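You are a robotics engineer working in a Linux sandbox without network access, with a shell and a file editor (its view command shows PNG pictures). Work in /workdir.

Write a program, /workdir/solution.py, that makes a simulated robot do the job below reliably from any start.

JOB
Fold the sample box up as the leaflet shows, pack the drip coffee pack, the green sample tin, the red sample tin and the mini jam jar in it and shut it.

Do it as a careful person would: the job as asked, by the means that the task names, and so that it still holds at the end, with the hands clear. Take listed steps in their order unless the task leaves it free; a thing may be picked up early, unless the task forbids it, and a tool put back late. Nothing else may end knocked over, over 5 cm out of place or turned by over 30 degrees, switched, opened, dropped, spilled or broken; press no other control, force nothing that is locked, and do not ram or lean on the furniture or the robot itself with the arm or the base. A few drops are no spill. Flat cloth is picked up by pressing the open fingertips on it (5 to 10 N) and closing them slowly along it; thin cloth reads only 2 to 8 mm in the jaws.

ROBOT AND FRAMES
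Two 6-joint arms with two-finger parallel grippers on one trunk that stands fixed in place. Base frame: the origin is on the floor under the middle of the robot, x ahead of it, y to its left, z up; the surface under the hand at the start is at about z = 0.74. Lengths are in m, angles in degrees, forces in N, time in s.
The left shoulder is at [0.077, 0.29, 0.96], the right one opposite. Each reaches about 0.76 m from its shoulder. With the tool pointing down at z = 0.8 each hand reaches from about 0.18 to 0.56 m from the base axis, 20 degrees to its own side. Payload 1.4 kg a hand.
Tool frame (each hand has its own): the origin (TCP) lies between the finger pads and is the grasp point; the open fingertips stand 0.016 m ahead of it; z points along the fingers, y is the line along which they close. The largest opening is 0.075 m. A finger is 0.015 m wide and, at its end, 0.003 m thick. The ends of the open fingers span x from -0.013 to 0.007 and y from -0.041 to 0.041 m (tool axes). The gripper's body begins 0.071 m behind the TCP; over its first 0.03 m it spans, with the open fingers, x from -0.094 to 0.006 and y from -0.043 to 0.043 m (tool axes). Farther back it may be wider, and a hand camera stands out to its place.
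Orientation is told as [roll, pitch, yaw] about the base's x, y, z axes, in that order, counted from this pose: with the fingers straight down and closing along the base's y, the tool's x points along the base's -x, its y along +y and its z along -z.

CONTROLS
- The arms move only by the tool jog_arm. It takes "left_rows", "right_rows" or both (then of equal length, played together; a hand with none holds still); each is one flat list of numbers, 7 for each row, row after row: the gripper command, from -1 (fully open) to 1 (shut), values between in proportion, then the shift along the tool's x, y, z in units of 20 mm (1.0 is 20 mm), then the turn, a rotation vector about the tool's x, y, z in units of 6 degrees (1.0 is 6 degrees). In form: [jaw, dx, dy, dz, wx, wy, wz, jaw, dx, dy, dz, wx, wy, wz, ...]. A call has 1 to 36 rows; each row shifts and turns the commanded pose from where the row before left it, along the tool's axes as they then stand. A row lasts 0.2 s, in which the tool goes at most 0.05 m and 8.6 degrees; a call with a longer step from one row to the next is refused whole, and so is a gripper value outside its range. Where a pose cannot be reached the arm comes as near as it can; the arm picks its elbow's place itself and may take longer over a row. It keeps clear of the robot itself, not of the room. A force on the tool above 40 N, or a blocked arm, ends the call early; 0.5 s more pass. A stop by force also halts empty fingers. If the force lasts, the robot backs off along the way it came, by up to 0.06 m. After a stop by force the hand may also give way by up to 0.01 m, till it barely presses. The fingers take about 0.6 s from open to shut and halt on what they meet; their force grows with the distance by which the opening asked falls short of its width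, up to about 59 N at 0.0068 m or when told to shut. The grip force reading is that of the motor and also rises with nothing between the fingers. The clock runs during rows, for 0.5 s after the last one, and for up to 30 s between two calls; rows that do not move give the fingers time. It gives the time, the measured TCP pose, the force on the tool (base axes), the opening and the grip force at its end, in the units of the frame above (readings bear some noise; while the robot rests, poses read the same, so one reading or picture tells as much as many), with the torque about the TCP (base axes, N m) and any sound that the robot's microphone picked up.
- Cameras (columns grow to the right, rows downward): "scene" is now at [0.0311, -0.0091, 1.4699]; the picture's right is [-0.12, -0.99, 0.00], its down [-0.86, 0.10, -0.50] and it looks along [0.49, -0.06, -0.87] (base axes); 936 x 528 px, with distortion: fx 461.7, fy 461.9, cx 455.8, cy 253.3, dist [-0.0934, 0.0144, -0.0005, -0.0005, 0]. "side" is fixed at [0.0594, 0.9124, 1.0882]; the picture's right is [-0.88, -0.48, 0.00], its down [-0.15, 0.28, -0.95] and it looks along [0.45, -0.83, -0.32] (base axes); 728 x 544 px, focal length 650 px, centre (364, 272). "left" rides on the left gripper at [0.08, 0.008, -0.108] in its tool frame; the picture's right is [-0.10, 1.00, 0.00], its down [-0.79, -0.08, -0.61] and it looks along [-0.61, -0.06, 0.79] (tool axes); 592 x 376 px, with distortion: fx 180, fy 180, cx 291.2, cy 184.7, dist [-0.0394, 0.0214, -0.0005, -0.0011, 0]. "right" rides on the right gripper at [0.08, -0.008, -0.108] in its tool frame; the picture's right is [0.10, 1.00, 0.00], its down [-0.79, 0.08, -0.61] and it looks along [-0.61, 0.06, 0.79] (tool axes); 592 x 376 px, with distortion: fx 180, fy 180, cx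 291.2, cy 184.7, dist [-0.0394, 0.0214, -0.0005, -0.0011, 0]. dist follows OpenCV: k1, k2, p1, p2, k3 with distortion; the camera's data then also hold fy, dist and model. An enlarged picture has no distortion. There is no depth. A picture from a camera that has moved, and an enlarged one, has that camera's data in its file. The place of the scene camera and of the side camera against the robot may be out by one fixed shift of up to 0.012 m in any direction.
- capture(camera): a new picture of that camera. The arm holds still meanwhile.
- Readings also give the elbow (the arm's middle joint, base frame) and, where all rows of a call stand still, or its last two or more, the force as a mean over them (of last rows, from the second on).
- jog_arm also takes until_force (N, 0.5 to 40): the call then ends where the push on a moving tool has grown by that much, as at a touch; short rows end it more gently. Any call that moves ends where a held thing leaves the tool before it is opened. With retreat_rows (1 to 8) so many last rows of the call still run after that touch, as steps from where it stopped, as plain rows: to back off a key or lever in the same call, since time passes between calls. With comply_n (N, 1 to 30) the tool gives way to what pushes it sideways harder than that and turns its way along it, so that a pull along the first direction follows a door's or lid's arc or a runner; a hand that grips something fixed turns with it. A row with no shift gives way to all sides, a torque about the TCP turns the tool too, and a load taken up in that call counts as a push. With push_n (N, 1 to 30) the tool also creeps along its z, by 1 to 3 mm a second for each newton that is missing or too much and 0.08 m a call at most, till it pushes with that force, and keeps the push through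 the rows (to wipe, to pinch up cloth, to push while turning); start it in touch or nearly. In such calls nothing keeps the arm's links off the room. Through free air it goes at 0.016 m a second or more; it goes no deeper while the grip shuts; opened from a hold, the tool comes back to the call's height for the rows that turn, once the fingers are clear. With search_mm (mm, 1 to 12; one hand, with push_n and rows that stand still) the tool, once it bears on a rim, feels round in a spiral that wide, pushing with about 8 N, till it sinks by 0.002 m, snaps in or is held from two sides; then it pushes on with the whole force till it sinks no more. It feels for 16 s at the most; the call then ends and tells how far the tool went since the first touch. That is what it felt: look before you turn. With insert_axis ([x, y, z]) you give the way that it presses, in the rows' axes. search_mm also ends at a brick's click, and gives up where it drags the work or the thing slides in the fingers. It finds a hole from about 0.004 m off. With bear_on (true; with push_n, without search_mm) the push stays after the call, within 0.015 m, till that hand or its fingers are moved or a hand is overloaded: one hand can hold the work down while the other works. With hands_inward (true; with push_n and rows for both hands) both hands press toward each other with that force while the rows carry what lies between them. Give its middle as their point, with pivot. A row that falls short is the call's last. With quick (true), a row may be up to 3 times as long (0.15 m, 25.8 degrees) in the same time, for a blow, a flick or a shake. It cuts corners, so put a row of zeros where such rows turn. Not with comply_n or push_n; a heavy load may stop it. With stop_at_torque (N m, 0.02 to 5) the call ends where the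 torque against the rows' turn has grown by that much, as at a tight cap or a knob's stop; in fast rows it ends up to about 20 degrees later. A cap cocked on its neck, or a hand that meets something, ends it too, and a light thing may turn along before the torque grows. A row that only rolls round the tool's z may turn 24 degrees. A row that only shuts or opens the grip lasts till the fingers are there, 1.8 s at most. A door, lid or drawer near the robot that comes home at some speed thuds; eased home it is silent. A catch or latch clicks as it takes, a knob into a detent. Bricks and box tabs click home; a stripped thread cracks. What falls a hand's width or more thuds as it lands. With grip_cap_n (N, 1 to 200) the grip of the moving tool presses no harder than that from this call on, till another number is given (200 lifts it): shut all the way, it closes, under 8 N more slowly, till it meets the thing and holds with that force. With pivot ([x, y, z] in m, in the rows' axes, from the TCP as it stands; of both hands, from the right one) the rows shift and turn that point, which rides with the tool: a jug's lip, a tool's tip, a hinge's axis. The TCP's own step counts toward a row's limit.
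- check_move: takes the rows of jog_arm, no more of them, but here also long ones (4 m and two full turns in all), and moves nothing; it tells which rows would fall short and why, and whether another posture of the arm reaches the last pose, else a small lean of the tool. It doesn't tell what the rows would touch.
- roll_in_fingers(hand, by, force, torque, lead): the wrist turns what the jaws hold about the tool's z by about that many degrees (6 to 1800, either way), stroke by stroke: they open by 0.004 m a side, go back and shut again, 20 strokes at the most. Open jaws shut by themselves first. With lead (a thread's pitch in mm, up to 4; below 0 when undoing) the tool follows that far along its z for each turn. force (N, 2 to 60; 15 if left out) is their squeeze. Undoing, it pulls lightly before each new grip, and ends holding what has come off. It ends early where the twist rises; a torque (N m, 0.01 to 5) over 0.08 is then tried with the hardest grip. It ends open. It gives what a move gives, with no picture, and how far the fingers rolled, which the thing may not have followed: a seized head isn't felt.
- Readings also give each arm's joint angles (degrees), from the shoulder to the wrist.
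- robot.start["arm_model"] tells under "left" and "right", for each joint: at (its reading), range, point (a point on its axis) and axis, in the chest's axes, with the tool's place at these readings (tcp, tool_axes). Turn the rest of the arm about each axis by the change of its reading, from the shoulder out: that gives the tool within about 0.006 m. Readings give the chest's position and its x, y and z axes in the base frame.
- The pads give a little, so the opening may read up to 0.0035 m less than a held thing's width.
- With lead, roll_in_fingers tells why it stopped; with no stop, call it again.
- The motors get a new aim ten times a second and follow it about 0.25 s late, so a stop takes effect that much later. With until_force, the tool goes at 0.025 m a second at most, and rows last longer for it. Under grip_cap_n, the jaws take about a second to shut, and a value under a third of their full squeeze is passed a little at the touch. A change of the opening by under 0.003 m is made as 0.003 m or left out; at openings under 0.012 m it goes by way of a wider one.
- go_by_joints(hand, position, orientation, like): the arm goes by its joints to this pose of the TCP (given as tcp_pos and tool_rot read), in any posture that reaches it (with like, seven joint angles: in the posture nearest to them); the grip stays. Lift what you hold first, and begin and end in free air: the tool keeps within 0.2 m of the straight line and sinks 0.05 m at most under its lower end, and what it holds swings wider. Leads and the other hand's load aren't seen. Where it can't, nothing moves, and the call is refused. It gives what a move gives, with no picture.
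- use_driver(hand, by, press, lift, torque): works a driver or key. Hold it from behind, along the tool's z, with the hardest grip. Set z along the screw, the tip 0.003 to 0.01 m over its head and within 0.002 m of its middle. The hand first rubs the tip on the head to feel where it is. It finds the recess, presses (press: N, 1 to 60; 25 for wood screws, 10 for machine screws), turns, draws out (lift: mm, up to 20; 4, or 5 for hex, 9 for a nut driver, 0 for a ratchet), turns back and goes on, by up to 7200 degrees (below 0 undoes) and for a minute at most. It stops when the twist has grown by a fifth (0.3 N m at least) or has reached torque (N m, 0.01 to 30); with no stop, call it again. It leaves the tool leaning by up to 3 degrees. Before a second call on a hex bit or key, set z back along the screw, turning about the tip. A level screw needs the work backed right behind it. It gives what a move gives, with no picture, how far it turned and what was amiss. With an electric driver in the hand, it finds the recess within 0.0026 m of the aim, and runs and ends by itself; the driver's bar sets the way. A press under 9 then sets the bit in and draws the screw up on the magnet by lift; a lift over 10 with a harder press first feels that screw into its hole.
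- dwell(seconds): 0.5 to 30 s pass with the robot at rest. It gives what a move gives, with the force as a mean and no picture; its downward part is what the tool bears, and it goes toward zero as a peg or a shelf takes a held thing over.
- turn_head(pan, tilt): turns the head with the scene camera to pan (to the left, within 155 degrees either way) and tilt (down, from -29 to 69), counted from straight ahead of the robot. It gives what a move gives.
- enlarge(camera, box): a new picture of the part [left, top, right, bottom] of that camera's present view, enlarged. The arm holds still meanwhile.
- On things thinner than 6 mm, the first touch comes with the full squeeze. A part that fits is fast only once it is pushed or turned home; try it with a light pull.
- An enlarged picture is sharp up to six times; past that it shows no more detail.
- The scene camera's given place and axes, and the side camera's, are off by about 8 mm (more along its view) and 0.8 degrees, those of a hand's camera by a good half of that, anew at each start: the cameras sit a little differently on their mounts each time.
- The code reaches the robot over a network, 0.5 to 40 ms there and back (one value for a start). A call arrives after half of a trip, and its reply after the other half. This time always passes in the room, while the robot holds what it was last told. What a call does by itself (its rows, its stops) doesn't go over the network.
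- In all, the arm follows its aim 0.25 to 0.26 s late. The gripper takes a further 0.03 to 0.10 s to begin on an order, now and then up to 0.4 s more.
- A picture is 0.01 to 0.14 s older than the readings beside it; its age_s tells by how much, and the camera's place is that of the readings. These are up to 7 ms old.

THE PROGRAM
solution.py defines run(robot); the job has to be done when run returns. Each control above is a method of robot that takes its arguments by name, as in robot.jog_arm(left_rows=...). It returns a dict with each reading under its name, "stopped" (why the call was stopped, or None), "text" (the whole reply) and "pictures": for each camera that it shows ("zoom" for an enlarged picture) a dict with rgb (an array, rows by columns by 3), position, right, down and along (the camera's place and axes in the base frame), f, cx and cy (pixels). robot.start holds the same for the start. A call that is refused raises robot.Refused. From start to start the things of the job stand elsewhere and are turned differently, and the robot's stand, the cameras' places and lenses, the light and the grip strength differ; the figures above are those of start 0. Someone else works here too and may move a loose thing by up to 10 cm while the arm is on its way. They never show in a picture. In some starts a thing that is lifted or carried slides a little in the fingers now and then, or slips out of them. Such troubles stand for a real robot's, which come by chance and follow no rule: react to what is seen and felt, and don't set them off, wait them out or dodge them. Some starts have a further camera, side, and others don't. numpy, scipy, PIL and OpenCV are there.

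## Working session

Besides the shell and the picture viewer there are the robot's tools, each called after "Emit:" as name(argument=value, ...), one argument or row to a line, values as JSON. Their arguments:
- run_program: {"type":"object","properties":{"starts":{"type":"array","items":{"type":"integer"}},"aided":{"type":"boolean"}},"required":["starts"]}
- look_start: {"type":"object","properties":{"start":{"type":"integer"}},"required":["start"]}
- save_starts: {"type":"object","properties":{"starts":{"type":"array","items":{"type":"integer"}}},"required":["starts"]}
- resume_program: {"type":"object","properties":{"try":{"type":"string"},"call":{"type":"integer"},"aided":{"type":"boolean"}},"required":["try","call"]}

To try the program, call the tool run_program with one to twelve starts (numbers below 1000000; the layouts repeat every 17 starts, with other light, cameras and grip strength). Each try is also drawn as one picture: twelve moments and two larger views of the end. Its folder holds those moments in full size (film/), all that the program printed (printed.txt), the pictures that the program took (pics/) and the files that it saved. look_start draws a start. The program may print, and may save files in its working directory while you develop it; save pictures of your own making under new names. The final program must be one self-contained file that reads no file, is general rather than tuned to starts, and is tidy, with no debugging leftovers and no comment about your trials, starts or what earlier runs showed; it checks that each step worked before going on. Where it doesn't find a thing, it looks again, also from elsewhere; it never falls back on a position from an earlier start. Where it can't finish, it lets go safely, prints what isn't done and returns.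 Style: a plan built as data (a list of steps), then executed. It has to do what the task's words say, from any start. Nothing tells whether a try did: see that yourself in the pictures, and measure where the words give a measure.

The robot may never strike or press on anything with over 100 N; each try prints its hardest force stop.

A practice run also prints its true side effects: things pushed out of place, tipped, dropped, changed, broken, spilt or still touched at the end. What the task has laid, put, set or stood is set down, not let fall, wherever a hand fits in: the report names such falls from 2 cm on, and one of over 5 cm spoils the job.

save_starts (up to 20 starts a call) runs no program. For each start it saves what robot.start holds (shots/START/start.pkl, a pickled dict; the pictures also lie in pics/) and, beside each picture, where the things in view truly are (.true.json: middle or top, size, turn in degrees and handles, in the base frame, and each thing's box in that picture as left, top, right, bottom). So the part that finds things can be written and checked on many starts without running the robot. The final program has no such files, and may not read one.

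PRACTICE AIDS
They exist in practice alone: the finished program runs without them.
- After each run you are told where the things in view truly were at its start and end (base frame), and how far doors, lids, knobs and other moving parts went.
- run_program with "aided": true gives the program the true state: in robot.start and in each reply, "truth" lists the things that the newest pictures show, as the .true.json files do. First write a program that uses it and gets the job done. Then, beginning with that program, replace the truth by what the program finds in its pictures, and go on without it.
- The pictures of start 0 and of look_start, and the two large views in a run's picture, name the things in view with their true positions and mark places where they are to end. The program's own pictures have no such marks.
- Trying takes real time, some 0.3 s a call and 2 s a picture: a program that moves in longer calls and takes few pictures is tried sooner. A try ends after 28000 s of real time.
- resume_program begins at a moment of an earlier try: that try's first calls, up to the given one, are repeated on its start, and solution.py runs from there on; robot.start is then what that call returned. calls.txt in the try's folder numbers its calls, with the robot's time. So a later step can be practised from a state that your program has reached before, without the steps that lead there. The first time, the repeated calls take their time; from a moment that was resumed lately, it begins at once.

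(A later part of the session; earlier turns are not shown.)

```bash
cd /workdir; cat src/d_job.py src/e_move.py
```

```text
# ------------------------------------------------------------------ looking at the work

class Job:
    """The robot, and what is known about the things before it."""

    def __init__(self, robot):
        self.link = Link(robot)
        self.left, self.right = self.hands = [Hand(self.link, name) for name in HANDS]
        self.box = Box((0.4, 0.15), 0)
        self.samples = samples()
        self.head_error = (NONE, NONE)
        self.table = self.room = self.pan = None

    def park(self, hand, wide=False):
        """Take a hand out of the other's way or, if `wide`, out of the scene camera's too."""
        side = 1 if hand is self.left else -1
        place = (0.25, 0.46 * side, 0.96) if wide else (0.27, 0.15 + 0.33 * side, 0.92)
        if np.linalg.norm(hand.tip() - place) > 0.04:
            hand.rise(0.12)
            hand.swing_to(Aim(np.array(place), tool(), hand.width))

    def overview(self):
        """A picture of the scene camera, whose own error is taken out."""
        view = View(self.link.picture("scene"), self.table)
        view.nudge(*self.head_error)
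        view.sway = (0.004, 0.2)
        for solid in self.left.solids() + self.right.solids():
            view.hide(solid, 2)
        self.table = view.classify().table
        return view

    def look(self, hand):
        """A picture of one hand's camera, with the other hand left out."""
        return hand.look((self.right if hand is self.left else self.left).solids())

    def stand_back(self):
        """A picture of the scene camera with both hands out of its way."""
        for hand in self.hands:
            self.park(hand, wide=True)
        return self.overview()

    def watch(self, hand, pose, unsure=()):
        """Bring a hand to the aim `pose(box)` and measure the box and the `unsure` creases from there."""
        for attempt in range(4):
            hand.travel(pose(self.box).raised(0.02 * (attempt % 2)))
            found = fit_box([self.overview(), self.look(hand)], self.box, unsure)
            if found:
                shifted = np.linalg.norm(pose(found).tip - pose(self.box).tip) > 0.03
                self.box = found
                if not shifted:
                    return
            elif attempt:
                self.park(hand, wide=True)
                self.box = fit_box([self.overview()], self.box, unsure) or self.box
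        raise Trouble("the box is lost from sight")


def find_blank(job):
    """Find the flat blank; its place in the scene picture fixes the common frame."""
    for job.pan in (8, 25, -8):
        job.link.call("turn_head", pan=job.pan, tilt=62)
        view = job.stand_back()
        eye, axes = view.eye, view.axes
        search_box(view, job.box, range(-180, 180, 4))
        view.sway = (0.008, 0.8)
        (share,), (count,) = refine([view], job.box, (11, 7, 3, 3))
        if share > 0.7 and count > 120:
            job.head_error = (view.eye - eye, axes @ between(axes, view.axes))
            job.room = Room(view)
            return
    raise Trouble("the flat box is not to be seen")


def calibrate(job, side):
    """Calibrate one arm by pictures of the flat blank from several postures."""
    hand = getattr(job, side)
    y = job.box.centre[1]
    if hand is job.left:
        y = np.clip(y, 0.08, 0.25)
        poses = [(0.40, y + 0.05, tool(0, -10, 0)), (0.39, y + 0.12, tool(30, -15, 0)),
                 (0.39, y - 0.04, tool(-35, -15, 0)), (0.37, y + 0.12, tool(0, -10, 80)),
                 (0.36, y, turn(Y, 25) @ tool(0, -10, -90)), (0.44, y + 0.08, turn(Y, -30) @ tool(0, 0, -90)),
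                 (0.38, y + 0.15, tool(0, -5, -60))]
    else:
        y = np.clip(y - 0.13, -0.1, 0.08)
        poses = [(0.39, y, tool(0, -20, 15)), (0.38, y, turn(X, 45) @ tool(0, -28, 0)),
                 (0.37, y - 0.05, turn(X, -15) @ tool(0, -22, 0)), (0.36, y + 0.04, tool(0, -35, 90)),
                 (0.34, y, turn(Y, -20) @ tool(0, -25, 90)), (0.36, y - 0.03, tool(10, -10, -45)),
                 (0.40, y, tool(20, -25, 45))]
    seen, good = [], []
    for x, y, axes in poses:
        aim = Aim(np.array([x, y, TABLE + 0.115]), axes, 0.04)
        if not hand.can(aim):
            continue
        hand.swing_to(aim)
        hand.move(aim)
        seen.append(hand.look())
        good = [view for view in seen if place_camera(hand, view, job.box, len(good))]
        if good:
            errors = hand.calibrate(good)
    job.park(hand, wide=True)
    if len(good) < 4 or np.median(errors) > 0.003:
        raise Trouble(f"the {side} arm could not be calibrated")


def place_camera(hand, view, box, known):
    """Fit a view's camera to the blank, from the pose that `known` earlier views foretell."""
    doubt = 4.0 if known < 2 else 1.5
    view.sway, tries = (0.004 * doubt, doubt), []
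    for spin in np.radians(doubt) * np.vstack([NONE, np.eye(3), -np.eye(3)]):
        view.eye, view.axes = hand.camera_pose(view.joints, view.mounted)
        view.nudge(NONE, spin)
        (share,), (count,) = refine([view], box.copy(), (34, 22, 14, 8, 4, 2, 2), slide=1e-5)
        tries.append((count, share, view.eye, view.axes))
    count, share, view.eye, view.axes = max(tries, key=lambda t: t[0])
    return share > 0.7 and count > 50



# ---------------------------------------------------------------------- moving the box

def blend(first, second, share):
    return Box(first.centre + share * (second.centre - first.centre), first.yaw + share * (second.yaw - first.yaw), first.angle)


def swept(stops):
    """Corners of the box all along a way through these stops."""
    return np.vstack([np.vstack(blend(a, b, share).outlines())
                      for a, b in zip(stops, stops[1:]) for share in np.linspace(0, 1, 9)])


def work_pose(job, ideal, far_side, near_side):
    """The pose nearest to the ideal (x, y, yaw) in which the points `far_side` are clear
    of the leaflet and the point `near_side` is not too close to the left shoulder."""
    def misfit(pose):
        box = Box(pose, pose[2])
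        room = job.room.read(job.room.from_leaflet, [box.at(*point) for point in far_side])
        lack = np.r_[0.012 - room, 0.302 - box.at(*near_side)[0]]
        return np.r_[(pose - ideal) / [0.01, 0.02, 4], np.maximum(lack, 0) / 0.002]

    pose = least_squares(misfit, np.array(ideal, float), x_scale=[0.01, 0.02, 4], diff_step=1e-3).x
    return Box(pose, pose[2], job.box.angle)


def way_to(job, goal):
    """Stops on the way to a goal that keep the box off the leaflet."""
    def room(stops):
        return min(job.room.read(job.room.from_leaflet, swept(stops)).min(), 0.008)

    ways = [[job.box, blend(job.box, goal, 0.5), goal] for _ in range(4)]
    for k, way in enumerate(ways):
        way[1].centre[0] -= 0.02 * k
    return max(ways, key=room)


def shift_box(job, goal, press=17):
    """Slide the box to a goal under the left hand's fingertips."""
    hand = job.left

    def on_base(box, force=NONE):
        return Aim(box.at(0, 0.01, HALF), box.axes @ tool(0, 0, -90), force=force)

    for attempt in range(7):
        job.watch(hand, lambda box: on_base(box).raised(0.08))
        slack = 1 + attempt // 3
        if np.linalg.norm(job.box.centre - goal.centre) < 0.008 * slack and abs(job.box.yaw - goal.yaw) < 2.5 * slack:
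            return
        stops = way_to(job, goal)
        drag = press * (0.45 * unit(goal.centre - job.box.centre) - Z)
        hand.insist(on_base(job.box).raised(0.008), on_base(job.box, -press * Z).but(rows=3))
        hand.move(*[hand.bearable(on_base(box, drag)) for box in stops], step=0.015, swing=4)
        hand.insist(on_base(goal, -press * Z))
        reached = hand.here(width=OPEN)
        hand.insist(reached, reached.raised(0.03), rest=0)
        job.box = Box(reached.tip - goal.axes @ [0, 0.01, 0], goal.yaw, job.box.angle)
    raise Trouble("the box does not slide into place")


def flat_pose(job):
    """Where the walls are folded."""
    return work_pose(job, (0.40, 0.16, 0), [(0.15, 0), (0.14, 0.134), (0.14, -0.134), (0.124, 0.255), (0.066, 0.32)], (-0.0865, 0))


def lay_out_blank(job):
    shift_box(job, flat_pose(job))


# ------------------------------------------------------------------ moving the samples

def find_samples(job, wanted=None):
    """Find samples with the scene camera, turning the head if need be."""
    missing = list(wanted or job.samples)
    for attempt in range(3):
        if attempt:
            job.link.call("turn_head", pan=job.pan - (20 if attempt == 1 else 0), tilt=62)
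        view = job.stand_back()
        missing = [sample for sample in missing if not spot_sample(view, sample, job.room)]
        if not missing and attempt != 1:
            return
    raise Trouble(f"the {missing[0].name} is not to be seen")


def grasp(place, yaw, lean, width):
    """The aim that has the finger pads about a sample."""
    axes = tool(0, lean, yaw)
    return Aim(place + 0.011 * Z + 0.008 * axes[:, 2] * [1, 1, 0], axes, width)


def choose_grasp(job, sample, put, leans):
    """Yaw and lean for taking a sample such that `put(yaw, lean)` can follow, or None."""
    others = [other for other in job.samples if other is not sample]
    yaws = range(-60, 121, 15) if sample.round else [(sample.yaw + 90) % 180 - 90 + k for k in (-180, 0, 180)]
    choices = []
    for yaw in yaws:
        for lean in leans:
            aim = grasp(sample.place, yaw, lean, OPEN)
            fingers = aim.tip + np.array([(x, y, 0) for x in (0.007, -0.015, -0.035) for y in (-0.045, 0.045)]) @ aim.axes.T
            camera = aim.tcp + aim.axes @ BULK[0]
            gaps = [min(other.gap(fingers).min(), max(other.gap(camera) - 0.025, camera[2] - TABLE - 0.06)) for other in others]
            turning = np.degrees(np.linalg.norm(between(aim.axes, put(yaw, lean).axes)))
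            choices.append((abs(lean) / 10 + abs(yaw - 30) / 90 + turning / 90 + max(0, 0.012 - min(gaps)) / 0.003, yaw, lean))
    for _, yaw, lean in sorted(choices):
        aims = [grasp(sample.place, yaw, lean, OPEN), put(yaw, lean)]
        if abs(yaw) < 150 and job.right.can(*aims, *[aim.raised(0.08) for aim in aims]):
            return yaw, lean
    return None


def sight_sample(job, sample, reach):
    """Measure a sample's place with the right hand's camera; tells whether it was near the expected."""
    view, expected = job.look(job.right), sample.place
    if fit_sample(view, sample, reach) < 0.85:
        if not spot_sample(view, sample, job.room):
            find_samples(job, [sample])
        return False
    return np.linalg.norm(sample.place - expected) < reach


def holds(hand, sample):
    return abs(hand.width - sample.size[1] + 0.002) < 0.007


def take(job, sample, put, leans):
    """Grip a sample; returns the yaw and lean of the grip."""
    hand = job.right
    for _ in range(6):
        choice = choose_grasp(job, sample, put, leans)
        if choice is None:
            return None
        yaw, lean = choice
        turned = yaw - sample.yaw
        hand.travel(grasp(sample.place, yaw, lean, OPEN).raised(0.07))
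        if not sight_sample(job, sample, 0.024):
            continue
        hand.insist(grasp(sample.place, sample.yaw + turned, lean, OPEN).raised(0.032))
        if not sight_sample(job, sample, 0.008):
            continue
        aim = grasp(sample.place, sample.yaw + turned, lean, OPEN)
        hand.insist(aim.raised(0.028))
        hand.settle(0.003)
        hand.insist(aim, step=0.015)
        if hand.tip()[2] < aim.tip[2] + 0.012:
            hand.settle(0.003)
            hand.move(aim.but(width=sample.size[1], squeeze=OPEN, rows=3), rest=6, grip=sample.grip)
            if holds(hand, sample):
                return sample.yaw + turned, lean
        hand.insist(aim.but(rows=3), aim.raised(0.07))
    raise Trouble(f"the {sample.name} cannot be gripped")


def carry(job, sample, put, leans, height):
    """Take a sample and set it down at the aim `put(yaw, lean)`; tells whether it got there."""
    hand = job.right
    choice = take(job, sample, put, leans)
    if choice is None:
        return False
    offset = (hand.tip() - grasp(sample.place, *choice, 0).tip) @ hand.axes[:, 0]
    start, hand.trim = hand.aim, np.zeros(6)

    def goal():
        aim = put(*choice)
        return aim.but(tip=aim.tip + offset * aim.axes[:, 0] * [1, 1, 0], width=start.width, squeeze=OPEN)

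    arrived = hand.move(start.raised(height), goal().raised(height), step=0.025) or hand.move(goal().raised(height))
    if arrived and holds(hand, sample):
        if height > 0.06:
            job.box = fit_box([job.overview(), job.look(hand)], job.box, ()) or job.box
            hand.insist(goal().raised(height))
        hand.settle()
        hand.move(goal().raised(0.008), step=0.015)
    if not holds(hand, sample):
        hand.insist(hand.here(tip=hand.aim.tip + 0.02 * Z, width=OPEN))
        find_samples(job, [sample])
        return False
    hand.settle()
    hand.insist(goal().but(force=-3 * Z, rows=3))
    free = hand.here(width=start.width + 0.008, rows=4)
    hand.trim = np.zeros(6)
    hand.insist(free, free.raised(0.02).but(rows=3), free.raised(0.07), step=0.02)
    sample.place = np.r_[(put(*choice).tip - 0.008 * free.axes[:, 2])[:2], TABLE]
    sample.yaw += angles_of(put(*choice).axes)[2] - choice[0]
    return True


def clear_work_place(job):
    """Set aside the samples that stand where the blank and the hands have to go, or too far off."""
    pose = flat_pose(job)
    way = swept(way_to(job, pose))

    def clear(sample, place):
        x, y, _ = pose.of(place)
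        return ((y < -0.36 - sample.radius or x > 0.17 + sample.radius)
                and np.linalg.norm((way - place)[:, :2], axis=1).min() > sample.radius + 0.035
                and np.linalg.norm(place[:2] - job.right.arm.points[0, :2]) < 0.51)

    def cost(sample, place):
        gap = min(other.gap(place) for other in job.samples if other is not sample) - sample.radius
        edge = job.room.read(job.room.from_rim, [place])[0] - sample.radius
        return max(0, 0.035 - gap) / 0.003 + max(0, 0.03 - edge) / 0.002 + np.linalg.norm(place - sample.place) / 0.2

    for _ in range(10):
        waiting = [sample for sample in job.samples if not clear(sample, sample.place)]
        if not waiting:
            job.park(job.right)
            return
        sample = min(waiting, key=lambda s: s.place[0] + s.place[1])
        spots = [spot for spot in table_grid((0.29, 0.56), (-0.44, -0.15), 0.01).reshape(-1, 3) if clear(sample, spot + 0.012 * (X + Y))]
        for spot in sorted(spots, key=partial(cost, sample))[:60:6]:
            def put(yaw, lean):
                return grasp(spot, yaw if sample.round else 0, lean, OPEN)

            if choose_grasp(job, sample, put, LEANS):
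                carry(job, sample, put, LEANS, 0.045)
                break
        else:
            raise Trouble(f"the {sample.name} cannot be set aside")
    raise Trouble("the work place does not get clear")


LEANS = (0, -10, -20, -30, -38)
```

```bash
cd /workdir; cat src/f_fold.py src/z_plan.py; cat dev/tail.py; cat dev/dry.py
```

```text
# ------------------------------------------------------------------ folding the panels

class Plane:
    """The upright plane across a crease: u runs outward from the crease, z upward."""

    def __init__(self, box, name, along=0.0):
        panel = PANELS[name]
        self.origin = box.at(*(panel.hinge + along * np.abs(panel.axis)))
        self.out = box.axes @ panel.outward
        self.outer = int(panel.outward.sum())     # the finger on the outer side

    def way(self, u, z):
        return u * self.out + z * Z

    def at(self, u, z):
        return self.origin + self.way(u, z)

    def of(self, point):
        return np.array([self.out, Z]) @ (point - self.origin)

    def axes(self, roll, lean=0):
        """Tool axes for closing in the plane; roll lifts the outer finger, lean tips the hand sideways."""
        across = self.outer * self.out
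        return turn(np.cross(self.out, Z), roll) @ np.c_[np.cross(Z, across), across, -Z] @ turn(Y, lean)


def span(length, inset, angle, roll):
    """Opening at which the outer finger holds a panel at an angle, the inner one `inset` inside its crease."""
    if angle - roll < 90:
        return length * cos(angle - roll) + inset * cos(roll) + HALF
    return (inset * sin(angle) + HALF) / sin(angle - roll)


def stroke(hand, plane, length, angle, lean, top, last_roll=40, dwell=5, press=22):
    """Bend a panel up by one stroke, to `top` at the most.

    The inner finger pins the card beside the crease.  The outer one closes on the panel's
    edge and lifts it as the hand rolls about the inner fingertip."""
    flat = angle < 13
    angle = 0 if flat else angle
    roll = first_roll = -2.3 if flat else np.interp(angle, [13, 35, 70], [-0.5, 1, 12])
    inset = min(0.045, (OPEN - 0.0055 - length * cos(angle - roll)) / cos(roll))
    aim = Aim(plane.at(-inset, HALF), plane.axes(roll, lean), OPEN, -plane.outer)
    hand.insist(aim.raised(0.008))
    hand.settle()

    def pressing(force, share):
        return hand.bearable(aim.but(force=-force * Z, torque=np.cross(share * OPEN * plane.out, -force * Z), rows=2))

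    hand.insist(pressing(7, 0.5), pressing(press + 2, 0.5 * flat))
    hand.trim = np.zeros(6)
    aim = aim.but(tip=hand.tip(aim.finger))
    inset = np.clip(-plane.of(aim.tip)[0], inset - 0.004, inset + 0.002)
    hand.insist(pressing(press + 2, 0.5 * flat).but(width=span(length, inset, angle, roll), squeeze=0.008, rows=4), rest=3, grip=12)
    edge = length * sin(angle - roll) - inset * sin(roll)

    def bending(roll, angle, least):
        width = span(length, inset, angle, roll)
        return hand.bearable(aim.but(axes=plane.axes(roll, lean), width=width, force=-press * Z,
                                     squeeze=np.clip(width - least, 0, 0.007)))

    aims = []
    for roll in first_roll + (last_roll - first_roll) * np.array([0.06, 0.17, 0.3, 0.43, 0.56, 0.68, 0.8, 0.9, 1]):
        angle = np.clip(roll + np.degrees(np.arcsin(min(1, (inset * sin(roll) + edge) / length))), angle, roll + 75)
        aims.append(bending(roll, min(angle, top), span(length, inset, top, roll)))
        if angle > top - 8:
            break
    if hand.move(*aims, step=0.02, swing=8, grip=12) and (angle - roll > 42 or angle > top - 8):
        least = span(length, inset, top, roll)
        hand.move(*[bending(roll, a, least - 0.003) for a in np.linspace(min(angle, top), top, 6)[1:]], step=0.02, rest=2, grip=18)
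        if dwell and hand.width < least + 0.004:
            hand.link.wait(dwell)
    width, back = hand.width, max(first_roll, 4)
    aim = aim.but(tip=hand.tip(aim.finger))
    opening = [aim.but(axes=plane.axes(roll - (roll - back) * k / 8, lean), width=width + (OPEN - width) * k / 4, force=-11 * Z)
               for k in range(1, 5)]
    aim = aim.but(axes=plane.axes(back, lean))
    hand.insist(*opening, aim.but(force=-8 * Z), aim, aim.raised(0.008), step=0.02, rest=0)


def fold(job, name, goal, top, along=0.0, lean=0, **options):
    """Fold a panel up with the left hand till it stays at `goal` or more."""
    for _ in range(9):
        job.watch(job.left, lambda box: Aim(Plane(box, name, along).at(0.005, 0.075), Plane(box, name).axes(0, lean)),
                  {name: (0, 110)})
        if job.box.angle[name] >= goal:
            return
        stroke(job.left, Plane(job.box, name, along), PANELS[name].length, job.box.angle[name], lean, top, **options)
    raise Trouble(f"the {name} does not stay up")


def hold_down(job, hand, place, axes, width, force=20):
    """Press the card to the table, so that the other hand can work on it."""
    def landing(box):
        return Aim(box.at(*place, HALF), box.axes @ axes, width)

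    job.watch(hand, lambda box: landing(box).raised(0.075))
    aim = landing(job.box)
    hand.insist(aim.raised(0.01), aim.but(force=-4 * Z, rows=2))
    hand.insist(hand.bearable(aim.but(tip=hand.tip(), force=-force * Z)), step=0.015)


def fold_ear(job, side, end, goal):
    """Sweep an ear in with one finger; a back ear is then pinched flat to its wall, to set it."""
    name, s, e = f"{side} {end} ear", 1 if side == "right" else -1, 1 if end == "back" else -1
    hand = job.left if end == "back" else job.right
    sweeping = turn(Y, 6 * s) @ tool(0, -30 * (e < 0), 90)
    pinching = turn(X, -16) @ tool(0, 0, 90)

    def aim(box, out, inward, axes=sweeping, finger=-s, width=0.045, push=(0, 0), height=0.01, **more):
        """`out` runs from the ear's crease along its wall, `inward` toward the box's middle."""
        lead = 0 if axes is pinching else 0.0065 if e > 0 else 0.016
        return Aim(box.at(s * (0.0865 - inward), e * (0.076 + lead + out), height), box.axes @ axes, width, finger,
                   box.axes @ [-s * push[1], e * push[0], 0], **more)

    for attempt in range(5):
        job.watch(hand, lambda box: aim(box, 0.034, -0.02, height=0.075), {name: (0, 130 if attempt else 20)})
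        angle, at = job.box.angle[name], partial(aim, job.box)
        if angle >= goal:
            return
        if angle < 45 or end == "front":
            hand.insist(at(0.034, -0.02, height=0.013))
            hand.settle(0.004)
            hand.trim = np.zeros(6)
            arc = [at(*0.034 * ray(a), push=2.2 * ray(a + 90)) for a in range(15, 91, 15)]
            hand.move(at(0.034, -0.005), *arc, at(-0.006, 0.034, push=(-2.2, 0)), at(-0.014, 0.033, push=(-2.4, 0)), step=0.02, rest=2)
            hand.insist(at(-0.002, 0.034, push=(-1.2, 0)), at(0.012, 0.034, push=(-0.5, 0)), at(0.028, 0.03), step=0.025, rest=0)
        if end == "back":
            at = partial(at, axes=pinching, finger=s, width=0.055, height=0.014)
            hand.insist(at(0.042, 0.032))
            hand.settle(0.004)
            hand.trim = np.zeros(6)
            hand.move(at(0.01, 0.03, push=(-2, 0)), at(-0.02, 0.03, push=(-2.5, 0)), step=0.02)
            hand.move(at(-0.02, 0.028, width=0.034, push=(-2, 0), rows=2), at(-0.02, 0.012, width=0.014, push=(-1, 0), rows=3), rest=4, grip=10)
            job.link.wait(5)
            hand.insist(at(-0.02, 0.03, rows=3), at(0.022, 0.03), rest=0)
        hand.let_go()
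    raise Trouble(f"the {name} does not stay in")


def fold_back_ears(job):
    hold_down(job, job.right, (0, -0.15), tool(0, -28, 90), OPEN)
    for side in ("right", "left"):
        fold_ear(job, side, "back", 85)
    job.right.let_go()


def fold_front_ears(job):
    hold_down(job, job.left, (0.01, 0.04), turn(X, -10) @ tool(), 0.02)
    for side in ("right", "left"):
        fold_ear(job, side, "front", 52)
    job.left.let_go()
    job.park(job.right)


# --------------------------------------------------------------------------- the plan

PLAN = [
    ("find the flat box", find_blank),
    ("calibrate the left arm", partial(calibrate, side="left")),
    ("calibrate the right arm", partial(calibrate, side="right")),
    ("find the samples", find_samples),
    ("clear the work place", clear_work_place),
    ("lay the blank out", lay_out_blank),
    ("fold the right wall up", partial(fold, name="right wall", goal=72, top=138)),
    ("fold the left wall up", partial(fold, name="left wall", goal=72, top=138, lean=-15)),
    ("fold the back ears in", fold_back_ears),
    ("fold the front ears in", fold_front_ears),
]


# ============ dev harness ============
import pickle, glob, time, traceback, os, copy
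np.set_printoptions(precision=1, suppress=True, linewidth=220)
_log = open('log.txt', 'w'); _views = []; _truth = {}; _J = [None]; _t0 = time.time()
SH = {'left side': 'left wall', 'right side': 'right wall', 'lid flap': 'flap', 'left lid wing': 'left wing', 'right lid wing': 'right wing'}
AB = {'left wall': 'L', 'right wall': 'R', 'left front ear': 'LFe', 'right front ear': 'RFe', 'left back ear': 'LBe', 'right back ear': 'RBe', 'front wall': 'F', 'wall top': 'T', 'inner wall': 'I', 'back wall': 'B', 'lid': 'Lid', 'flap': 'Fl', 'left wing': 'LW', 'right wing': 'RW'}
def log(*a): print(f"{_J[0].link.state['time_s']:.0f}" if _J[0] else '', *a, file=_log, flush=True)
def _note(r):
    for t in r.get('truth', []):
        n = t['name'].replace('sample box ', ''); n = SH.get(n, n)
        if n == 'sample tin':
            old = [k for k in _truth if k.startswith('tin')]
            n = min(old, key=lambda k: np.linalg.norm(np.subtract(_truth[k]['centre'], t['centre']))) if old else 'tin0'
            if old and len(old) < 2 and np.linalg.norm(np.subtract(_truth[n]['centre'], t['centre'])) > 0.04: n = 'tin1'
        _truth[n] = t
def true_box():
    if 'sample box' not in _truth: return None
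    t = _truth['sample box']; b = Box(t['centre'], t['yaw'])
    for k in NAMES[1:]: b.angle[k] = _truth.get(k, {}).get('now', 0.)
    return b
def st(*names):
    b = true_box()
    if b is None: return ''
    return f"[{b.centre[0]:.3f} {b.centre[1]:.3f} y{b.yaw:.0f} t{_truth['sample box']['tilt']} " + ' '.join(f'{v}={b.angle[k]:.0f}' for k, v in AB.items() if v in names or k in names or (not names and abs(b.angle[k]) > 1.5)) + ']'
_calls = [0]
def _call(self, control, _f=Link.call, **kw):
    try: r = _f(self, control, **kw)
    except self.robot.Refused as e: log('   !! refused', control, str(e)[:140]); raise
    _note(r); _calls[0] += 1
    odd = [str(v) for k, v in r.items() if ('reach' in k or k == 'stopped') and v] + [l for l in r['text'].split('\n') if l.startswith('heard')]
    if odd: log('   !!', ' '.join(odd).replace('; the commanded pose is now the measured one', '')[:110])
    return r
Link.call = _call
def _picture(self, camera):
    r = self.robot.capture(camera=camera); _note(r); p = r['pictures'][camera]; _calls[0] += 1; J = _J[0]
    rec = dict(camera=camera, pic={**p, 'rgb': cv2.imencode('.jpg', np.asarray(p['rgb'], np.uint8), [1, 97, cv2.IMWRITE_JPEG_SAMPLING_FACTOR, cv2.IMWRITE_JPEG_SAMPLING_FACTOR_444])[1]}, truth=dict(_truth), fresh=[t['name'] for t in r.get('truth', [])], job=_snap(J, 'room'), step=_step[0])
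    with open('views.pkl', 'ab') as f: pickle.dump(rec, f)
    return p
Link.picture = _picture
def _plain(o):
    if isinstance(o, (list, tuple)): return type(o)(_plain(v) for v in o)
    if isinstance(o, dict): return {k: _plain(v) for k, v in o.items()}
    if type(o).__name__ in ('Hand', 'Arm', 'Box', 'Aim', 'Sample', 'Room'): return {'__class__': type(o).__name__, **{k: _plain(v) for k, v in vars(o).items() if k not in ('link', 'tint')}}
    return copy.deepcopy(o)
def _live(o, link):
    if isinstance(o, (list, tuple)): return type(o)(_live(v, link) for v in o)
    if isinstance(o, dict) and '__class__' in o:
        x = object.__new__(globals()[o['__class__']]); vars(x).update({k: _live(v, link) for k, v in o.items() if k != '__class__'})
        if o['__class__'] == 'Hand': x.link = link
        if o['__class__'] == 'Sample': y = [s for s in samples() if s.name == x.name][0]; vars(y).update({k: v for k, v in vars(x).items() if k not in ('slot', 'grip', 'size', 'neck')}); return y
        return x
    if isinstance(o, dict): return {k: _live(v, link) for k, v in o.items()}
    return o
def _snap(J, *skip):
    d = _plain({k: v for k, v in vars(J).items() if k not in ('link', 'hands') + skip})
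    return d, {k: v for k, v in J.link.state.items() if k not in ('pictures', 'truth')}
def _restore(snap, robot):
    J = object.__new__(Job); J.link = Link(robot); J.link.state = {**snap[1], **robot.start}
    vars(J).update(_live(snap[0], J.link)); J.hands = [J.left, J.right]; return J
_step = [0]
def dev_run(robot, stop=99, extra=None):
    first = 0
    if robot.start['time_s'] > 0:
        best = None
        for f in sorted(glob.glob('/workdir/runs/*/steps.pkl'))[::-1][:40]:
            if os.path.getsize(f) < 10: continue
            for s in pickle.load(open(f, 'rb')):
                d = abs(s['job'][1]['time_s'] - robot.start['time_s'])
                if d < 2.5 and all(np.allclose(s['job'][1][h + '_tcp_pos'], robot.start[h + '_tcp_pos'], atol=4e-3) for h in HANDS) and (best is None or d < best[0] - 1e-6): best = d, f, s
        s = best[2]; J = _J[0] = _restore(s['job'], robot); _truth.update(s['truth']); _calls[0] = s['call']
        first = [p[0] for p in PLAN].index(s['name']) if s['name'] in [p[0] for p in PLAN] else s['step']; log('resumed', best[1], s['name'], round(best[0], 2))
    else: J = _J[0] = Job(robot)
    _note(robot.start); steps = []
    for i in range(first, len(PLAN) + 1):
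        name = PLAN[i][0] if i < len(PLAN) else 'end'; _step[0] = name
        steps.append(dict(step=i, name=name, job=_snap(J), truth=dict(_truth), call=_calls[0])); pickle.dump(steps, open('steps.pkl', 'wb'))
        log(f'== {i} {name} (call {_calls[0]}, real {time.time() - _t0:.0f})', st())
        if i == len(PLAN) or i >= stop: break
        try: PLAN[i][1](J)
        except Exception as e:
            log('FAILED', repr(e), [(f.name, f.lineno) for f in traceback.extract_tb(e.__traceback__)][1:]); return
    if extra: extra(J)
def _cal(self, views, _f=Hand.calibrate):
    e = _f(self, views)
    if len(views) > 6 or e.max() > 0.004: log('cal', self.name, len(views), self.arm.offsets, self.arm.shift * 1000, self.mount[:3] * 1000, np.degrees(self.mount[3:]), e * 1000)
    return e
Hand.calibrate = _cal
def _fit(view, box, unsure, _f=fit_box):
    t = time.process_time(); b = _f(view, box, unsure); T = true_box()
    if b is None: log('  fit FAILED', st()); return b
    s = f'  fit {(b.centre - box.centre)[:2] * 1000} {b.yaw - box.yaw:.0f}'
    if T: s += f' err {(b.centre - T.centre)[:2] * 1000} {b.yaw - T.yaw:.1f} ' + ' '.join(f'{AB[k]}={b.angle[k]:.0f}/{T.angle[k]:.0f}' for k in NAMES[1:] if k in unsure or abs(b.angle[k] - T.angle[k]) > 6)
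    else: s += ' ' + ' '.join(f'{AB[k]}={b.angle[k]:.0f}' for k in unsure)
    log(s, f'({time.process_time() - t:.1f}s)'); return b
fit_box = _fit
def true_sample(s):
    c = [t for k, t in _truth.items() if s.name.split()[-1] in k and 'centre' in t]
    return min(c, key=lambda t: np.linalg.norm(t['centre'][:2] - s.place[:2])) if c else None
def _fs(view, s, reach, twirl=9, _f=fit_sample):
    p = s.place; c = _f(view, s, reach, twirl); t = true_sample(s)
    if c < 0.9 or (t and np.linalg.norm(s.place[:2] - t['centre'][:2]) > 0.02) or (t and t['tilt']) or not t: log(f'  {s.name} {c:.2f} {s.place[:2] * 1000} moved {(s.place - p)[:2] * 1000}', f"err {(s.place[:2] - t['centre'][:2]) * 1000} z{t['centre'][2]} t{t['tilt']}" if t else '')
    return c
fit_sample = _fs
def _holds(hand, s, _f=holds):
    ok = _f(hand, s)
    if not ok: log('  not held', hand.width)
    return ok
holds = _holds
# dry run: kinematics only, pictures faked; catches exceptions, unreachable aims and deck conflicts
import sys,glob,pickle,traceback
for f in sorted(glob.glob('/workdir/src/*.py')): exec(compile(open(f).read(),f,'exec'))
exec(open('/workdir/dev/vt.py').read().split("np.set_print")[0].split('\n')[0]); exec('def things'+open('/workdir/dev/vt.py').read().split('def things')[1].split('exec(')[0])
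np.set_printoptions(precision=3,suppress=True,linewidth=200)
class R:
    Refused=KeyboardInterrupt
    def __init__(s,i):
        s.start=pickle.load(open(f'/workdir/shots/{i}/start.pkl','rb')); s.s={k:v for k,v in s.start.items() if k!='pictures'}; s.arm={h:Arm(s.start,h) for h in HANDS}; s.t=0
        s.c={h:(np.array(s.s[h+'_tcp_pos']),tool(*s.s[h+'_tool_rot'])) for h in HANDS}
    def put(s,h,p,A,q=None):
        H=getattr(J,h); q,e=s.arm[h].inverse(p,A,H.joints if q is None else q); s.c[h]=p,A
        x,_,z=(p+BULK@A.T).T; where=[f.name for f in traceback.extract_stack()][2:-4]
        if e>0.003 or ((x<0.175)&(z<0.865)).any(): print('  !',h,where,'miss %.3f'%e,'x %.3f'%x.min(),q.round())
        s.s[h+'_joint angles']=np.insert(q,2,0); s.s[h+'_tcp_pos']=p; s.s[h+'_tool_rot']=angles_of(A)
    def out(s): return {**s.s,'stopped':None,'text':'heard: click','time_s':s.t}
    def jog_arm(s,grip_cap_n=None,**k):
        for h in HANDS:
            if h+'_rows' not in k: continue
            p,A=s.c[h]; rows=np.reshape(k[h+'_rows'],(-1,7)); s.t+=0.5+0.2*len(rows)
            for r in rows: p=p+A@r[1:4]*0.02; A=A@twist(np.radians(r[4:]*6))
            s.put(h,p,A); H=getattr(J,h); s.s[h+'_opening']=H.aim.width
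            q=H.solve(H.aim.raised(0))[0]; s.s[h+'_joint angles']=np.insert(q,2,0)
        return s.out()
    def go_by_joints(s,hand,position,orientation,like): s.t+=2.5; s.put(hand,np.array(position),tool(*orientation),np.array(like)[JOINTS]); return s.out()
    def dwell(s,seconds): s.t+=seconds; return s.out()
    def turn_head(s,**k): return s.out()
class V: pass
Job.look=lambda s,h:V(); Job.overview=lambda s:V()
def fit_box(view,box,unsure,reach=0):
    b=box.copy()
    for n in unsure: b.angle[n]=min(b.angle[n]+(30 if seen.get(n) else 0),unsure[n][1],100) if b.angle[n]>=unsure[n][0] else np.mean(unsure[n]); seen[n]=1
    return b
fit_sample=lambda *a:1; spot_sample=lambda *a:True
import os; os.chdir('/tmp'); exec(open('/workdir/dev/tail.py').read()); np.set_printoptions(precision=3)
for i in map(int,sys.argv[1:]):
    rb=R(i); J=_J[0]=Job(rb); _note({'truth':things(i)}); T=things(i); tb=[t for t in T if t['name']=='sample box'][0]; J.box=Box(tb['centre'],tb['yaw']); seen={}; J.pan=8
    v=View(rb.start['pictures']['scene']).classify(); J.room=Room(v); J.room.from_rim=J.room.from_rim*0+0.1
    for s in J.samples:
        t=[t for t in T if t['name'].split()[-1]==s.name.split()[-1]][-1 if 'red' in s.name else 0]; s.place=np.r_[t['centre'][:2],TABLE]; s.yaw=t['yaw']
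    for name,f in PLAN[3:]:
        try: f(J)
        except Trouble as e: print('  trouble',name,e,[f.name for f in traceback.extract_tb(e.__traceback__)][1:])
        if name=='lay the blank out': print(i,J.box.centre[:2],round(J.box.yaw),*[s.place[:2] for s in J.samples])
    print('  t=%.0f'%rb.t)
```

```bash
cd /workdir; cat src/b_things.py; cat dev/lib1.py
```

```text
# ------------------------------------------------------------ the samples and the table

@dataclass
class Sample:
    """A thing to be packed: what it looks like, how to hold it and where it goes."""
    name: str
    size: tuple         # length, width, height; round if the first two are equal
    tint: object        # tells its pixels from red, green and blue against the table's
    grip: float         # N
    slot: tuple         # x and y in the box, and the hand's yaw and lean there
    neck: float = 1.0   # width of its top against that of its foot
    place: np.ndarray = None
    yaw: float = 0.0

    @property
    def round(self):
        return self.size[0] == self.size[1]

    @property
    def radius(self):
        return self.size[0] / 2 if self.round else np.hypot(*self.size[:2]) / 2

    def solid(self, yaw):
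        """Corners about the middle of its foot."""
        ring = ray(np.arange(0, 360, 10)).T if self.round else np.array([(1, 1), (-1, 1), (-1, -1), (1, -1)])
        ring = np.c_[ring * self.size[:2] / 2, np.zeros(len(ring))] @ turn(Z, yaw).T
        return np.r_[ring, ring + 0.65 * self.size[2] * Z, self.neck * ring + self.size[2] * Z]

    def gap(self, points):
        """Level distance of points from its side."""
        local = ((points - self.place) @ turn(Z, self.yaw))[..., :2]
        if self.round:
            return np.linalg.norm(local, axis=-1) - self.radius
        return (np.abs(local) - np.array(self.size[:2]) / 2).max(-1)


def samples():
    """The samples in the order of packing."""
    tin = (0.052, 0.052, 0.029)
    return [Sample("green tin", tin, lambda r, g, b: (g > 1.25 * r) & (g > 1.25 * b), 15, (0.04, 0.033, 90, -20)),
            Sample("coffee pack", (0.076, 0.05, 0.028), lambda r, g, b: (b > 1.3 * r) & (b > 1.15 * g) & (r < 0.8),
                   8, (-0.034, 0.035, 0, -5)),
            Sample("red tin", tin, lambda r, g, b: (r > 2 * g) & (r > 1.7 * b) & (g < 1.5 * b), 15, (-0.036, -0.022, 90, -10)),
            Sample("jam jar", (0.043, 0.043, 0.034), lambda r, g, b: (r > 1.85 * b) & (g > 1.2 * b) & (g > 0.5 * r), 15, (0.036, -0.024, 90, -10), 0.9)]


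def spot_sample(view, sample, room, step=0.003):
    """Find a sample by its colour anywhere on the table; tells whether it is there."""
    grid = table_grid((0.15, 0.75), (-0.55, 0.4), step, TABLE + sample.size[2])
    tinted = view.from_above(sample.tint(*np.moveaxis(view.colour, -1, 0)) * view.free.astype(np.float32), grid)

    def mean(image, size):
        return cv2.blur(image, (int(size / step) | 1,) * 2)

    if sample.name == "jam jar":
        blue = view.from_above(view.colour[..., 2], grid)
        score = np.minimum(mean(blue, 0.024) / (mean(blue, 0.054) + 0.05) - 1, 12 * mean(tinted, 0.054))
    else:
        score = mean(tinted, 0.045) - np.maximum(0, 4 * mean(tinted, 0.16) - 1)
    score *= room.read(room.from_leaflet, view.on_plane(grid)) > 0
    cell = np.unravel_index(cv2.GaussianBlur(score, (0, 0), 1.5).argmax(), score.shape)
    if score[cell] < 0.3:
        return False
    sample.place = np.r_[grid[cell][:2], TABLE]
    return fit_sample(view, sample, 0.016, 90) > 0.7


def fit_sample(view, sample, reach, twirl=9):
    """Fit a sample's outline to the picture within `reach` of its place; returns the share of it that shows."""
    shade = np.log(view.colour + 0.12)
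    measures = [0.6 * shade.mean(-1), shade[..., 0] - shade[..., 2], shade[..., 0] + shade[..., 2] - 2 * shade[..., 1]]

    def contrast(yaw, shifts, blur, full):
        corners = sample.solid(yaw) + sample.place
        order = cv2.convexHull(view.project(corners).astype(np.float32), returnPoints=False)[:, 0]
        loop = corners[np.r_[order, order[0]]]
        run = np.r_[0, np.linalg.norm(np.diff(view.project(loop), axis=0), axis=1).cumsum()]
        points = np.stack([np.interp(np.linspace(0, run[-1], 48, False), run, c) for c in loop.T], 1)
        pixels = view.project(points + shifts[:, None])
        across = blur * unit(np.roll(pixels, 1, 1) - np.roll(pixels, -1, 1))[..., ::-1] * [1, -1]
        change = np.linalg.norm([view.read(m, pixels + across) - view.read(m, pixels - across) for m in measures], axis=0)
        seen = view.read(view.free, pixels + across, 0) * view.read(view.free, pixels - across, 0)
        return (full(change) * seen).sum(1) / np.maximum(seen.sum(1), 30)

    scale = view.focal[0] / np.linalg.norm(sample.place - view.eye)
    for span, step, turns, notch in ((reach, 0.002, twirl, 4.5), (0.002, 0.0005, 3, 1)):
        offsets = np.arange(-span, span + step / 2, step)
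        shifts = np.stack(np.meshgrid(offsets, offsets, [0.0]), -1).reshape(-1, 3)
        yaws = [sample.yaw] if sample.round else sample.yaw + np.arange(-turns, turns + 0.1, notch)
        scores = np.array([contrast(yaw, shifts, max(1.5, step * scale), lambda c: np.tanh(c / 0.4)) for yaw in yaws])
        which, shift = np.unravel_index(scores.argmax(), scores.shape)
        sample.place, sample.yaw = sample.place + shifts[shift], yaws[which]
    return contrast(sample.yaw, NONE[None], 2, lambda c: c > 0.14)[0]


class Room:
    """What a scene picture tells of the table: how far places lie from its rim and from the leaflet."""
    STEP, CORNER = 0.005, np.array([0.0, -0.7])

    def __init__(self, view):
        grid = table_grid((0.0, 1.0), (-0.7, 0.8), self.STEP)
        bare, light, card = (view.from_above(np.float32(m), grid) for m in (view.bare, view.light, view.card))
        ahead = (grid[..., 0] > 0.45) & (np.abs(grid[..., 1] - 0.15) < 0.45)
        leaflet = self.largest(cv2.morphologyEx(np.uint8((light > 1.3) & (card < 0.5) & ahead), cv2.MORPH_CLOSE, np.ones((2, 2))))
        top = self.largest(cv2.morphologyEx(np.uint8((bare > 0.5) & (light > 0.7)), cv2.MORPH_OPEN, np.ones((5, 5))))
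        self.from_leaflet, self.from_rim = self.distances(1 - leaflet), self.distances(top)

    @staticmethod
    def largest(mask):
        """The filled hull of a mask's largest patch."""
        hull = np.zeros_like(mask)
        for patch in sorted(cv2.findContours(mask, cv2.RETR_EXTERNAL, cv2.CHAIN_APPROX_NONE)[0], key=cv2.contourArea)[-1:]:
            cv2.fillConvexPoly(hull, cv2.convexHull(patch), 1)
        return hull

    def distances(self, mask):
        inside, outside = (cv2.distanceTransform(m, cv2.DIST_L2, 5) for m in (mask, 1 - mask))
        return self.STEP * (np.minimum(inside, 999) - outside)

    def read(self, distances, points):
        cells = (np.asarray(points)[..., :2] - self.CORNER) / self.STEP
        return map_coordinates(distances, np.moveaxis(cells, -1, 0), order=1, mode="nearest")
import numpy as np, pickle, glob, builtins
from scipy.spatial.transform import Rotation as Rot
np.set_printoptions(precision=1,suppress=True,linewidth=200)
_log=open('log.txt','w')
def print(*a,**k): builtins.print(*a,**k,file=_log,flush=True)
X,Y,Z=np.eye(3); HANDS=('left','right'); TIP=0.016; OPEN=0.075
def rotm(ax,deg): return Rot.from_rotvec(np.radians(deg)*np.array(ax,float)/np.linalg.norm(ax)).as_matrix()
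def rpy(r,p,y): return Rot.from_euler('xyz',[r,p,y],degrees=True).as_matrix()@np.diag([-1.,1,-1])
def torpy(R): return Rot.from_matrix(R@np.diag([-1.,1,-1])).as_euler('xyz',degrees=True)
def cs(d): return np.cos(np.radians(d)),np.sin(np.radians(d))
def tr(r): return {t['name'].replace('sample box ',''):t for t in r.get('truth',[])}
SH={'left side':'L','right side':'R','left front ear':'LFe','right front ear':'RFe','left back ear':'LBe','right back ear':'RBe','front wall':'F','wall top':'T','inner wall':'I','back wall':'B','lid':'Lid','lid flap':'Fl','left lid wing':'LW','right lid wing':'RW'}
KQ=np.array([80,80,80,10,10,10.]); FLEX=np.array([.03,.03,.03,.55,.55,.55])
class Arm:
    def __init__(s,start,h):
        m=start['arm_model'][h]; k=[0,1,3,4,5,6]
        s.at=np.array(m['at'])[k]; s.lim=np.array(m['range'])[k]
        s.pt=np.array(m['point'])[k]+start['chest position']; s.ax=np.array(m['axis'])[k]; s.ax/=np.linalg.norm(s.ax,axis=1)[:,None]
        s.p0=np.array(m['tcp'])+start['chest position']; s.R0=Rot.from_matrix(np.array(m['tool_axes']).T).as_matrix()
        s.dq=np.zeros(6); s.shift=np.zeros(3)
    def fk(s,q):
        R=np.eye(3); t=np.zeros(3); P=[];A=[]
        Q=Rot.from_rotvec(np.radians(q-s.at)[:,None]*s.ax).as_matrix()
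        for i in range(6):
            P.append(R@s.pt[i]+t); A.append(R@s.ax[i])
            t=t+R@(s.pt[i]-Q[i]@s.pt[i]); R=R@Q[i]
        return R@s.p0+t,R@s.R0,np.array(P),np.array(A)
    def ik(s,p,R,q=None,it=60):
        q=np.array(s.at if q is None else q,float)
        for _ in range(it):
            p1,R1,P,A=s.fk(q)
            e=np.r_[p-p1,0.2*Rot.from_matrix(R@R1.T).as_rotvec()]
            if np.linalg.norm(e)<5e-5: break
            J=np.r_[np.cross(A,p1-P).T,0.2*A.T]
            dq=np.degrees(np.linalg.solve(J.T@J+2e-5*np.eye(6),J.T@e))
            q=np.clip(q+dq*min(1,25/np.abs(dq).max()),s.lim[:,0],s.lim[:,1])
        return q,np.linalg.norm(e)
    def weight(s,p,R,P,A):
        pts=np.array([(P[1]+P[2])/2,(P[2]+P[3])/2,P[4],P[5],p+R@[-0.03,0,-0.09]]); m=np.array([1.47,.98,.47,.4,.75])
        return np.array([-9.81*np.cross(A[j],pts[max(j-1,0):]-P[j])[:,2]@m[max(j-1,0):] for j in range(6)])
    def command(s,p,R,F,pt,q,T=np.zeros(3)):
        q,e=s.ik(p-s.shift,R,q); p1,R1,P,A=s.fk(q)
        tau=np.cross(A,pt-s.shift-P)@F+A@T; s.qm=q-s.dq-FLEX*(s.weight(p1,R1,P,A)-tau)
        return s.qm+np.degrees(tau/KQ),q,e
    def true(s,q,F):
        p,R,P,A=s.fk(q)
        p,R,_,_=s.fk(q+s.dq+FLEX*(s.weight(p,R,P,A)-np.cross(A,p+R@[0,0,TIP]-P)@F))
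        return p+s.shift,R
class W:
    """waypoint: finger f (-1, 0, 1 along tool y) has its tip at pos and exerts F"""
    def __init__(s,pos,R,w=OPEN,f=0,F=(0,0,0),n=1,jaw=None,fp=None,T=(0,0,0)):
        s.T=np.array(T,float); s.f=f
        s.tip=np.array(pos,float); s.R=R; s.p=s.tip-R@[0,f*w/2,TIP]; s.F=np.array(F,float); s.n=n
        s.jaw=1-2*w/OPEN if jaw is None else jaw; s.fp=s.tip if fp is None else fp
class Rig:
    def __init__(s,robot,cal=None):
        s.r=robot; s.last=robot.start; s.rec=[]; s.truth={}
        s.cmd={h:s.read(h) for h in HANDS}; s.F={h:np.zeros(3) for h in HANDS}; s.trim={h:np.zeros(6) for h in HANDS}
        s.jaw={h:1-2*min(s.last[h+'_opening'],OPEN)/OPEN for h in HANDS}; s.start=robot.start; s.way={}; s.lost={h:True for h in HANDS}
        if s.last['time_s']>0:
            for f in sorted(glob.glob('/workdir/runs/*/rec.pkl'))[::-1]:
                rec=pickle.load(open(f,'rb'))
                m=[(abs(r.get('time_s',-9)-s.last['time_s']),i) for i,(c,r) in enumerate(rec) if abs(r.get('time_s',-9)-s.last['time_s'])<1.0 and all(np.allclose(r[h+'_tcp_pos'],s.last[h+'_tcp_pos'],atol=5e-3) for h in HANDS)]
                if m: s.cmd,s.F,s.trim,s.jaw,s.truth,s.start=rec[min(m)[1]][0]; print('resumed',f,min(m)); break
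            else: print('no record')
        s.start={k:s.start[k] for k in ('arm_model','chest position')}
        s.arm={h:Arm(s.start,h) for h in HANDS}; s.note(s.last)
        if cal:
            for h,x in pickle.load(open(cal,'rb')).items(): s.arm[h].dq=x[:6]; s.arm[h].shift=x[15:18]/1000
    def note(s,r):
        s.last={**s.last,**r}; s.truth={**s.truth,**tr(r)}
        s.rec.append(((dict(s.cmd),dict(s.F),dict(s.trim),dict(s.jaw),s.truth,s.start),{k:v for k,v in s.last.items() if k not in('pictures','truth','text','arm_model')})); pickle.dump(s.rec,open('rec.pkl','wb')); return r
    def read(s,h): return np.array(s.last[h+'_tcp_pos']),rpy(*s.last[h+'_tool_rot'])
    def q(s,h): return np.array(s.last[h+'_joint angles'])[[0,1,3,4,5,6]]
    def w(s,h): return s.last[h+'_opening']
    def pose(s,h): return s.arm[h].true(s.q(h),s.F[h])
    def tip(s,h,f=0): p,R=s.pose(h); return p+R@[0,f*s.w(h)/2,TIP]
    def go(s,left=None,right=None,step=0.03,turn=7,rest=1,**kw):
        ways={h:w for h,w in (('left',left),('right',right)) if w}; rows={h:[] for h in ways}; q={h:s.q(h) for h in ways}
        for i in range(max(map(len,ways.values()))):
            seg={}
            for h,ws in ways.items():
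                w=ws[min(i,len(ws)-1)]; qc,q[h],e=s.arm[h].command(w.p,w.R,w.F,w.fp,q[h],w.T)
                if e>0.003: raise RuntimeError(f'ik {h} {i} {e:.3f} {q[h]}')
                p1,R1=s.arm[h].fk(qc+s.trim[h])[:2]; p,R=s.cmd[h]; rv=Rot.from_matrix(R.T@R1).as_rotvec()
                seg[h]=(p1-p,rv,R,w.jaw,max(w.n,int(np.ceil(max(np.linalg.norm(p1-p)/step,np.degrees(np.linalg.norm(rv))/turn)))))
                s.cmd[h]=(p1,R1); s.F[h]=w.F; s.jaw[h]=w.jaw; s.way[h]=w
            n=max(v[4] for v in seg.values())
            for h,(d,rv,R,jaw,_) in seg.items():
                for k in range(n):
                    rows[h].append([float(np.clip(jaw,-1,1)),*(R.T@d/n/0.02),*(np.degrees(rv/n)/6)]); R=R@Rot.from_rotvec(rv/n).as_matrix()
        for h in rows: rows[h]+=[[rows[h][-1][0],0,0,0,0,0,0]]*rest
        return s.play(rows,**kw)
    def play(s,rows,**kw):
        for i in range(0,max(map(len,rows.values())),36):
            r=s.last=s.r.jog_arm(**{h+'_rows':[float(x) for r in v[i:i+36] for x in r] for h,v in rows.items()},**kw)
            odd={k:v for k,v in r.items() if ('reach' in k or 'sound' in k or 'heard' in k or k=='stopped') and v}
            if odd: print('   !!',' '.join(map(str,odd.values()))[:100])
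            if r['stopped'] or any('reach' in k for k in odd):
                for h in rows: s.cmd[h]=s.read(h); s.F[h]=np.zeros(3); s.lost[h]=True
                s.note(r); return False
        s.note(r); return True
    def jump(s,h,w):
        qc,q,e=s.arm[h].command(w.p,w.R,w.F,w.fp,s.q(h))
        if e>0.003: raise RuntimeError(f'ik {h} {e:.3f} {q}')
        p,R=s.arm[h].fk(qc)[:2]; r=s.r.go_by_joints(hand=h,position=p.tolist(),orientation=torpy(R).tolist(),like=np.insert(qc,2,0).tolist())
        s.cmd[h]=(p,R); s.F[h]=w.F; s.way[h]=w; s.lost[h]=False; s.trim[h]=np.zeros(6); s.note(r)
        if r['stopped']: print('   !!',r['stopped'][:100])
        print('jump',h,(s.read(h)[0]-p)*1000,s.q(h)-qc)
    def grip(s,h,w,n=5,**kw):
        s.jaw[h]=1-2*w/OPEN; return s.play({h:[[s.jaw[h],0,0,0,0,0,0]]*n},**kw)
    def settle(s,h,tol=0.002):
        w=s.way[h]; A=s.arm[h]
        for _ in range(3):
            p,R=s.pose(h)
            if np.linalg.norm(p-w.p)<tol: break
            s.trim[h]=s.trim[h]+0.7*(A.command(w.p,w.R,w.F,w.fp,s.q(h))[0]-s.q(h)); w.n=1; s.go(**{h:[w]})
    def track(s,h,ws,gain=0.85,rep=None,off=np.zeros(3),tol=0.005,most=0.06,tries=3,**kw):
        for w in ws:
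            n=getattr(w,'free',np.zeros(3))
            for k in range(tries):
                off=off-n*(n@off); p=w.p; w.p=p+off; w.off=off
                ok=s.go(**{h:[w]},rest=0,step=0.02,**kw); w.p=p
                if rep: rep(w)
                if not ok and 'held' not in str(s.last['stopped']): return off
                e=w.tip-s.tip(h,w.f); e-=n*(n@e); off=off+gain*e; off=off*min(1,most/np.linalg.norm(off))
                if np.linalg.norm(e)<tol: break
        return off
    def st(s,*names):
        t=s.truth; b=t['sample box']
        return f"box {b['centre'][0]:.3f} {b['centre'][1]:.3f} y{b['yaw']:.0f} t{b['tilt']} "+' '.join(f"{v}={t[k]['now']:.0f}" for k,v in SH.items() if k in t and (v in names or not names and abs(t[k]['now'])>1))
    def box(s):
        t=s.truth['sample box']; return np.r_[t['centre'][:2],0.7415],rotm(Z,t['yaw'])
    def ang(s,k): return s.truth[{v:k for k,v in SH.items()}[k]]['now']
    def cap(s,cam): return s.note(s.r.capture(camera=cam))['pictures'][cam]
    def zoom(s,cam,pt,half):
        if not hasattr(s,'cams'): s.cams={}
        if cam not in s.cams: s.cams[cam]=s.cap(cam)
        c=s.cams[cam]; d=np.array(pt)-c['position']; z=d@c['along']
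        u=c['cx']+c['f']*(d@c['right'])/z; v=c['cy']+c['f']*(d@c['down'])/z
        H,W_=c['rgb'].shape[:2]; hw=c['f']*half/z; hh=hw*H/W_
        u=np.clip(u,hw,W_-hw); v=np.clip(v,hh,H-hh)
        return s.note(s.r.enlarge(camera=cam,box=[int(u-hw),int(v-hh),int(u+hw),int(v+hh)]))
```

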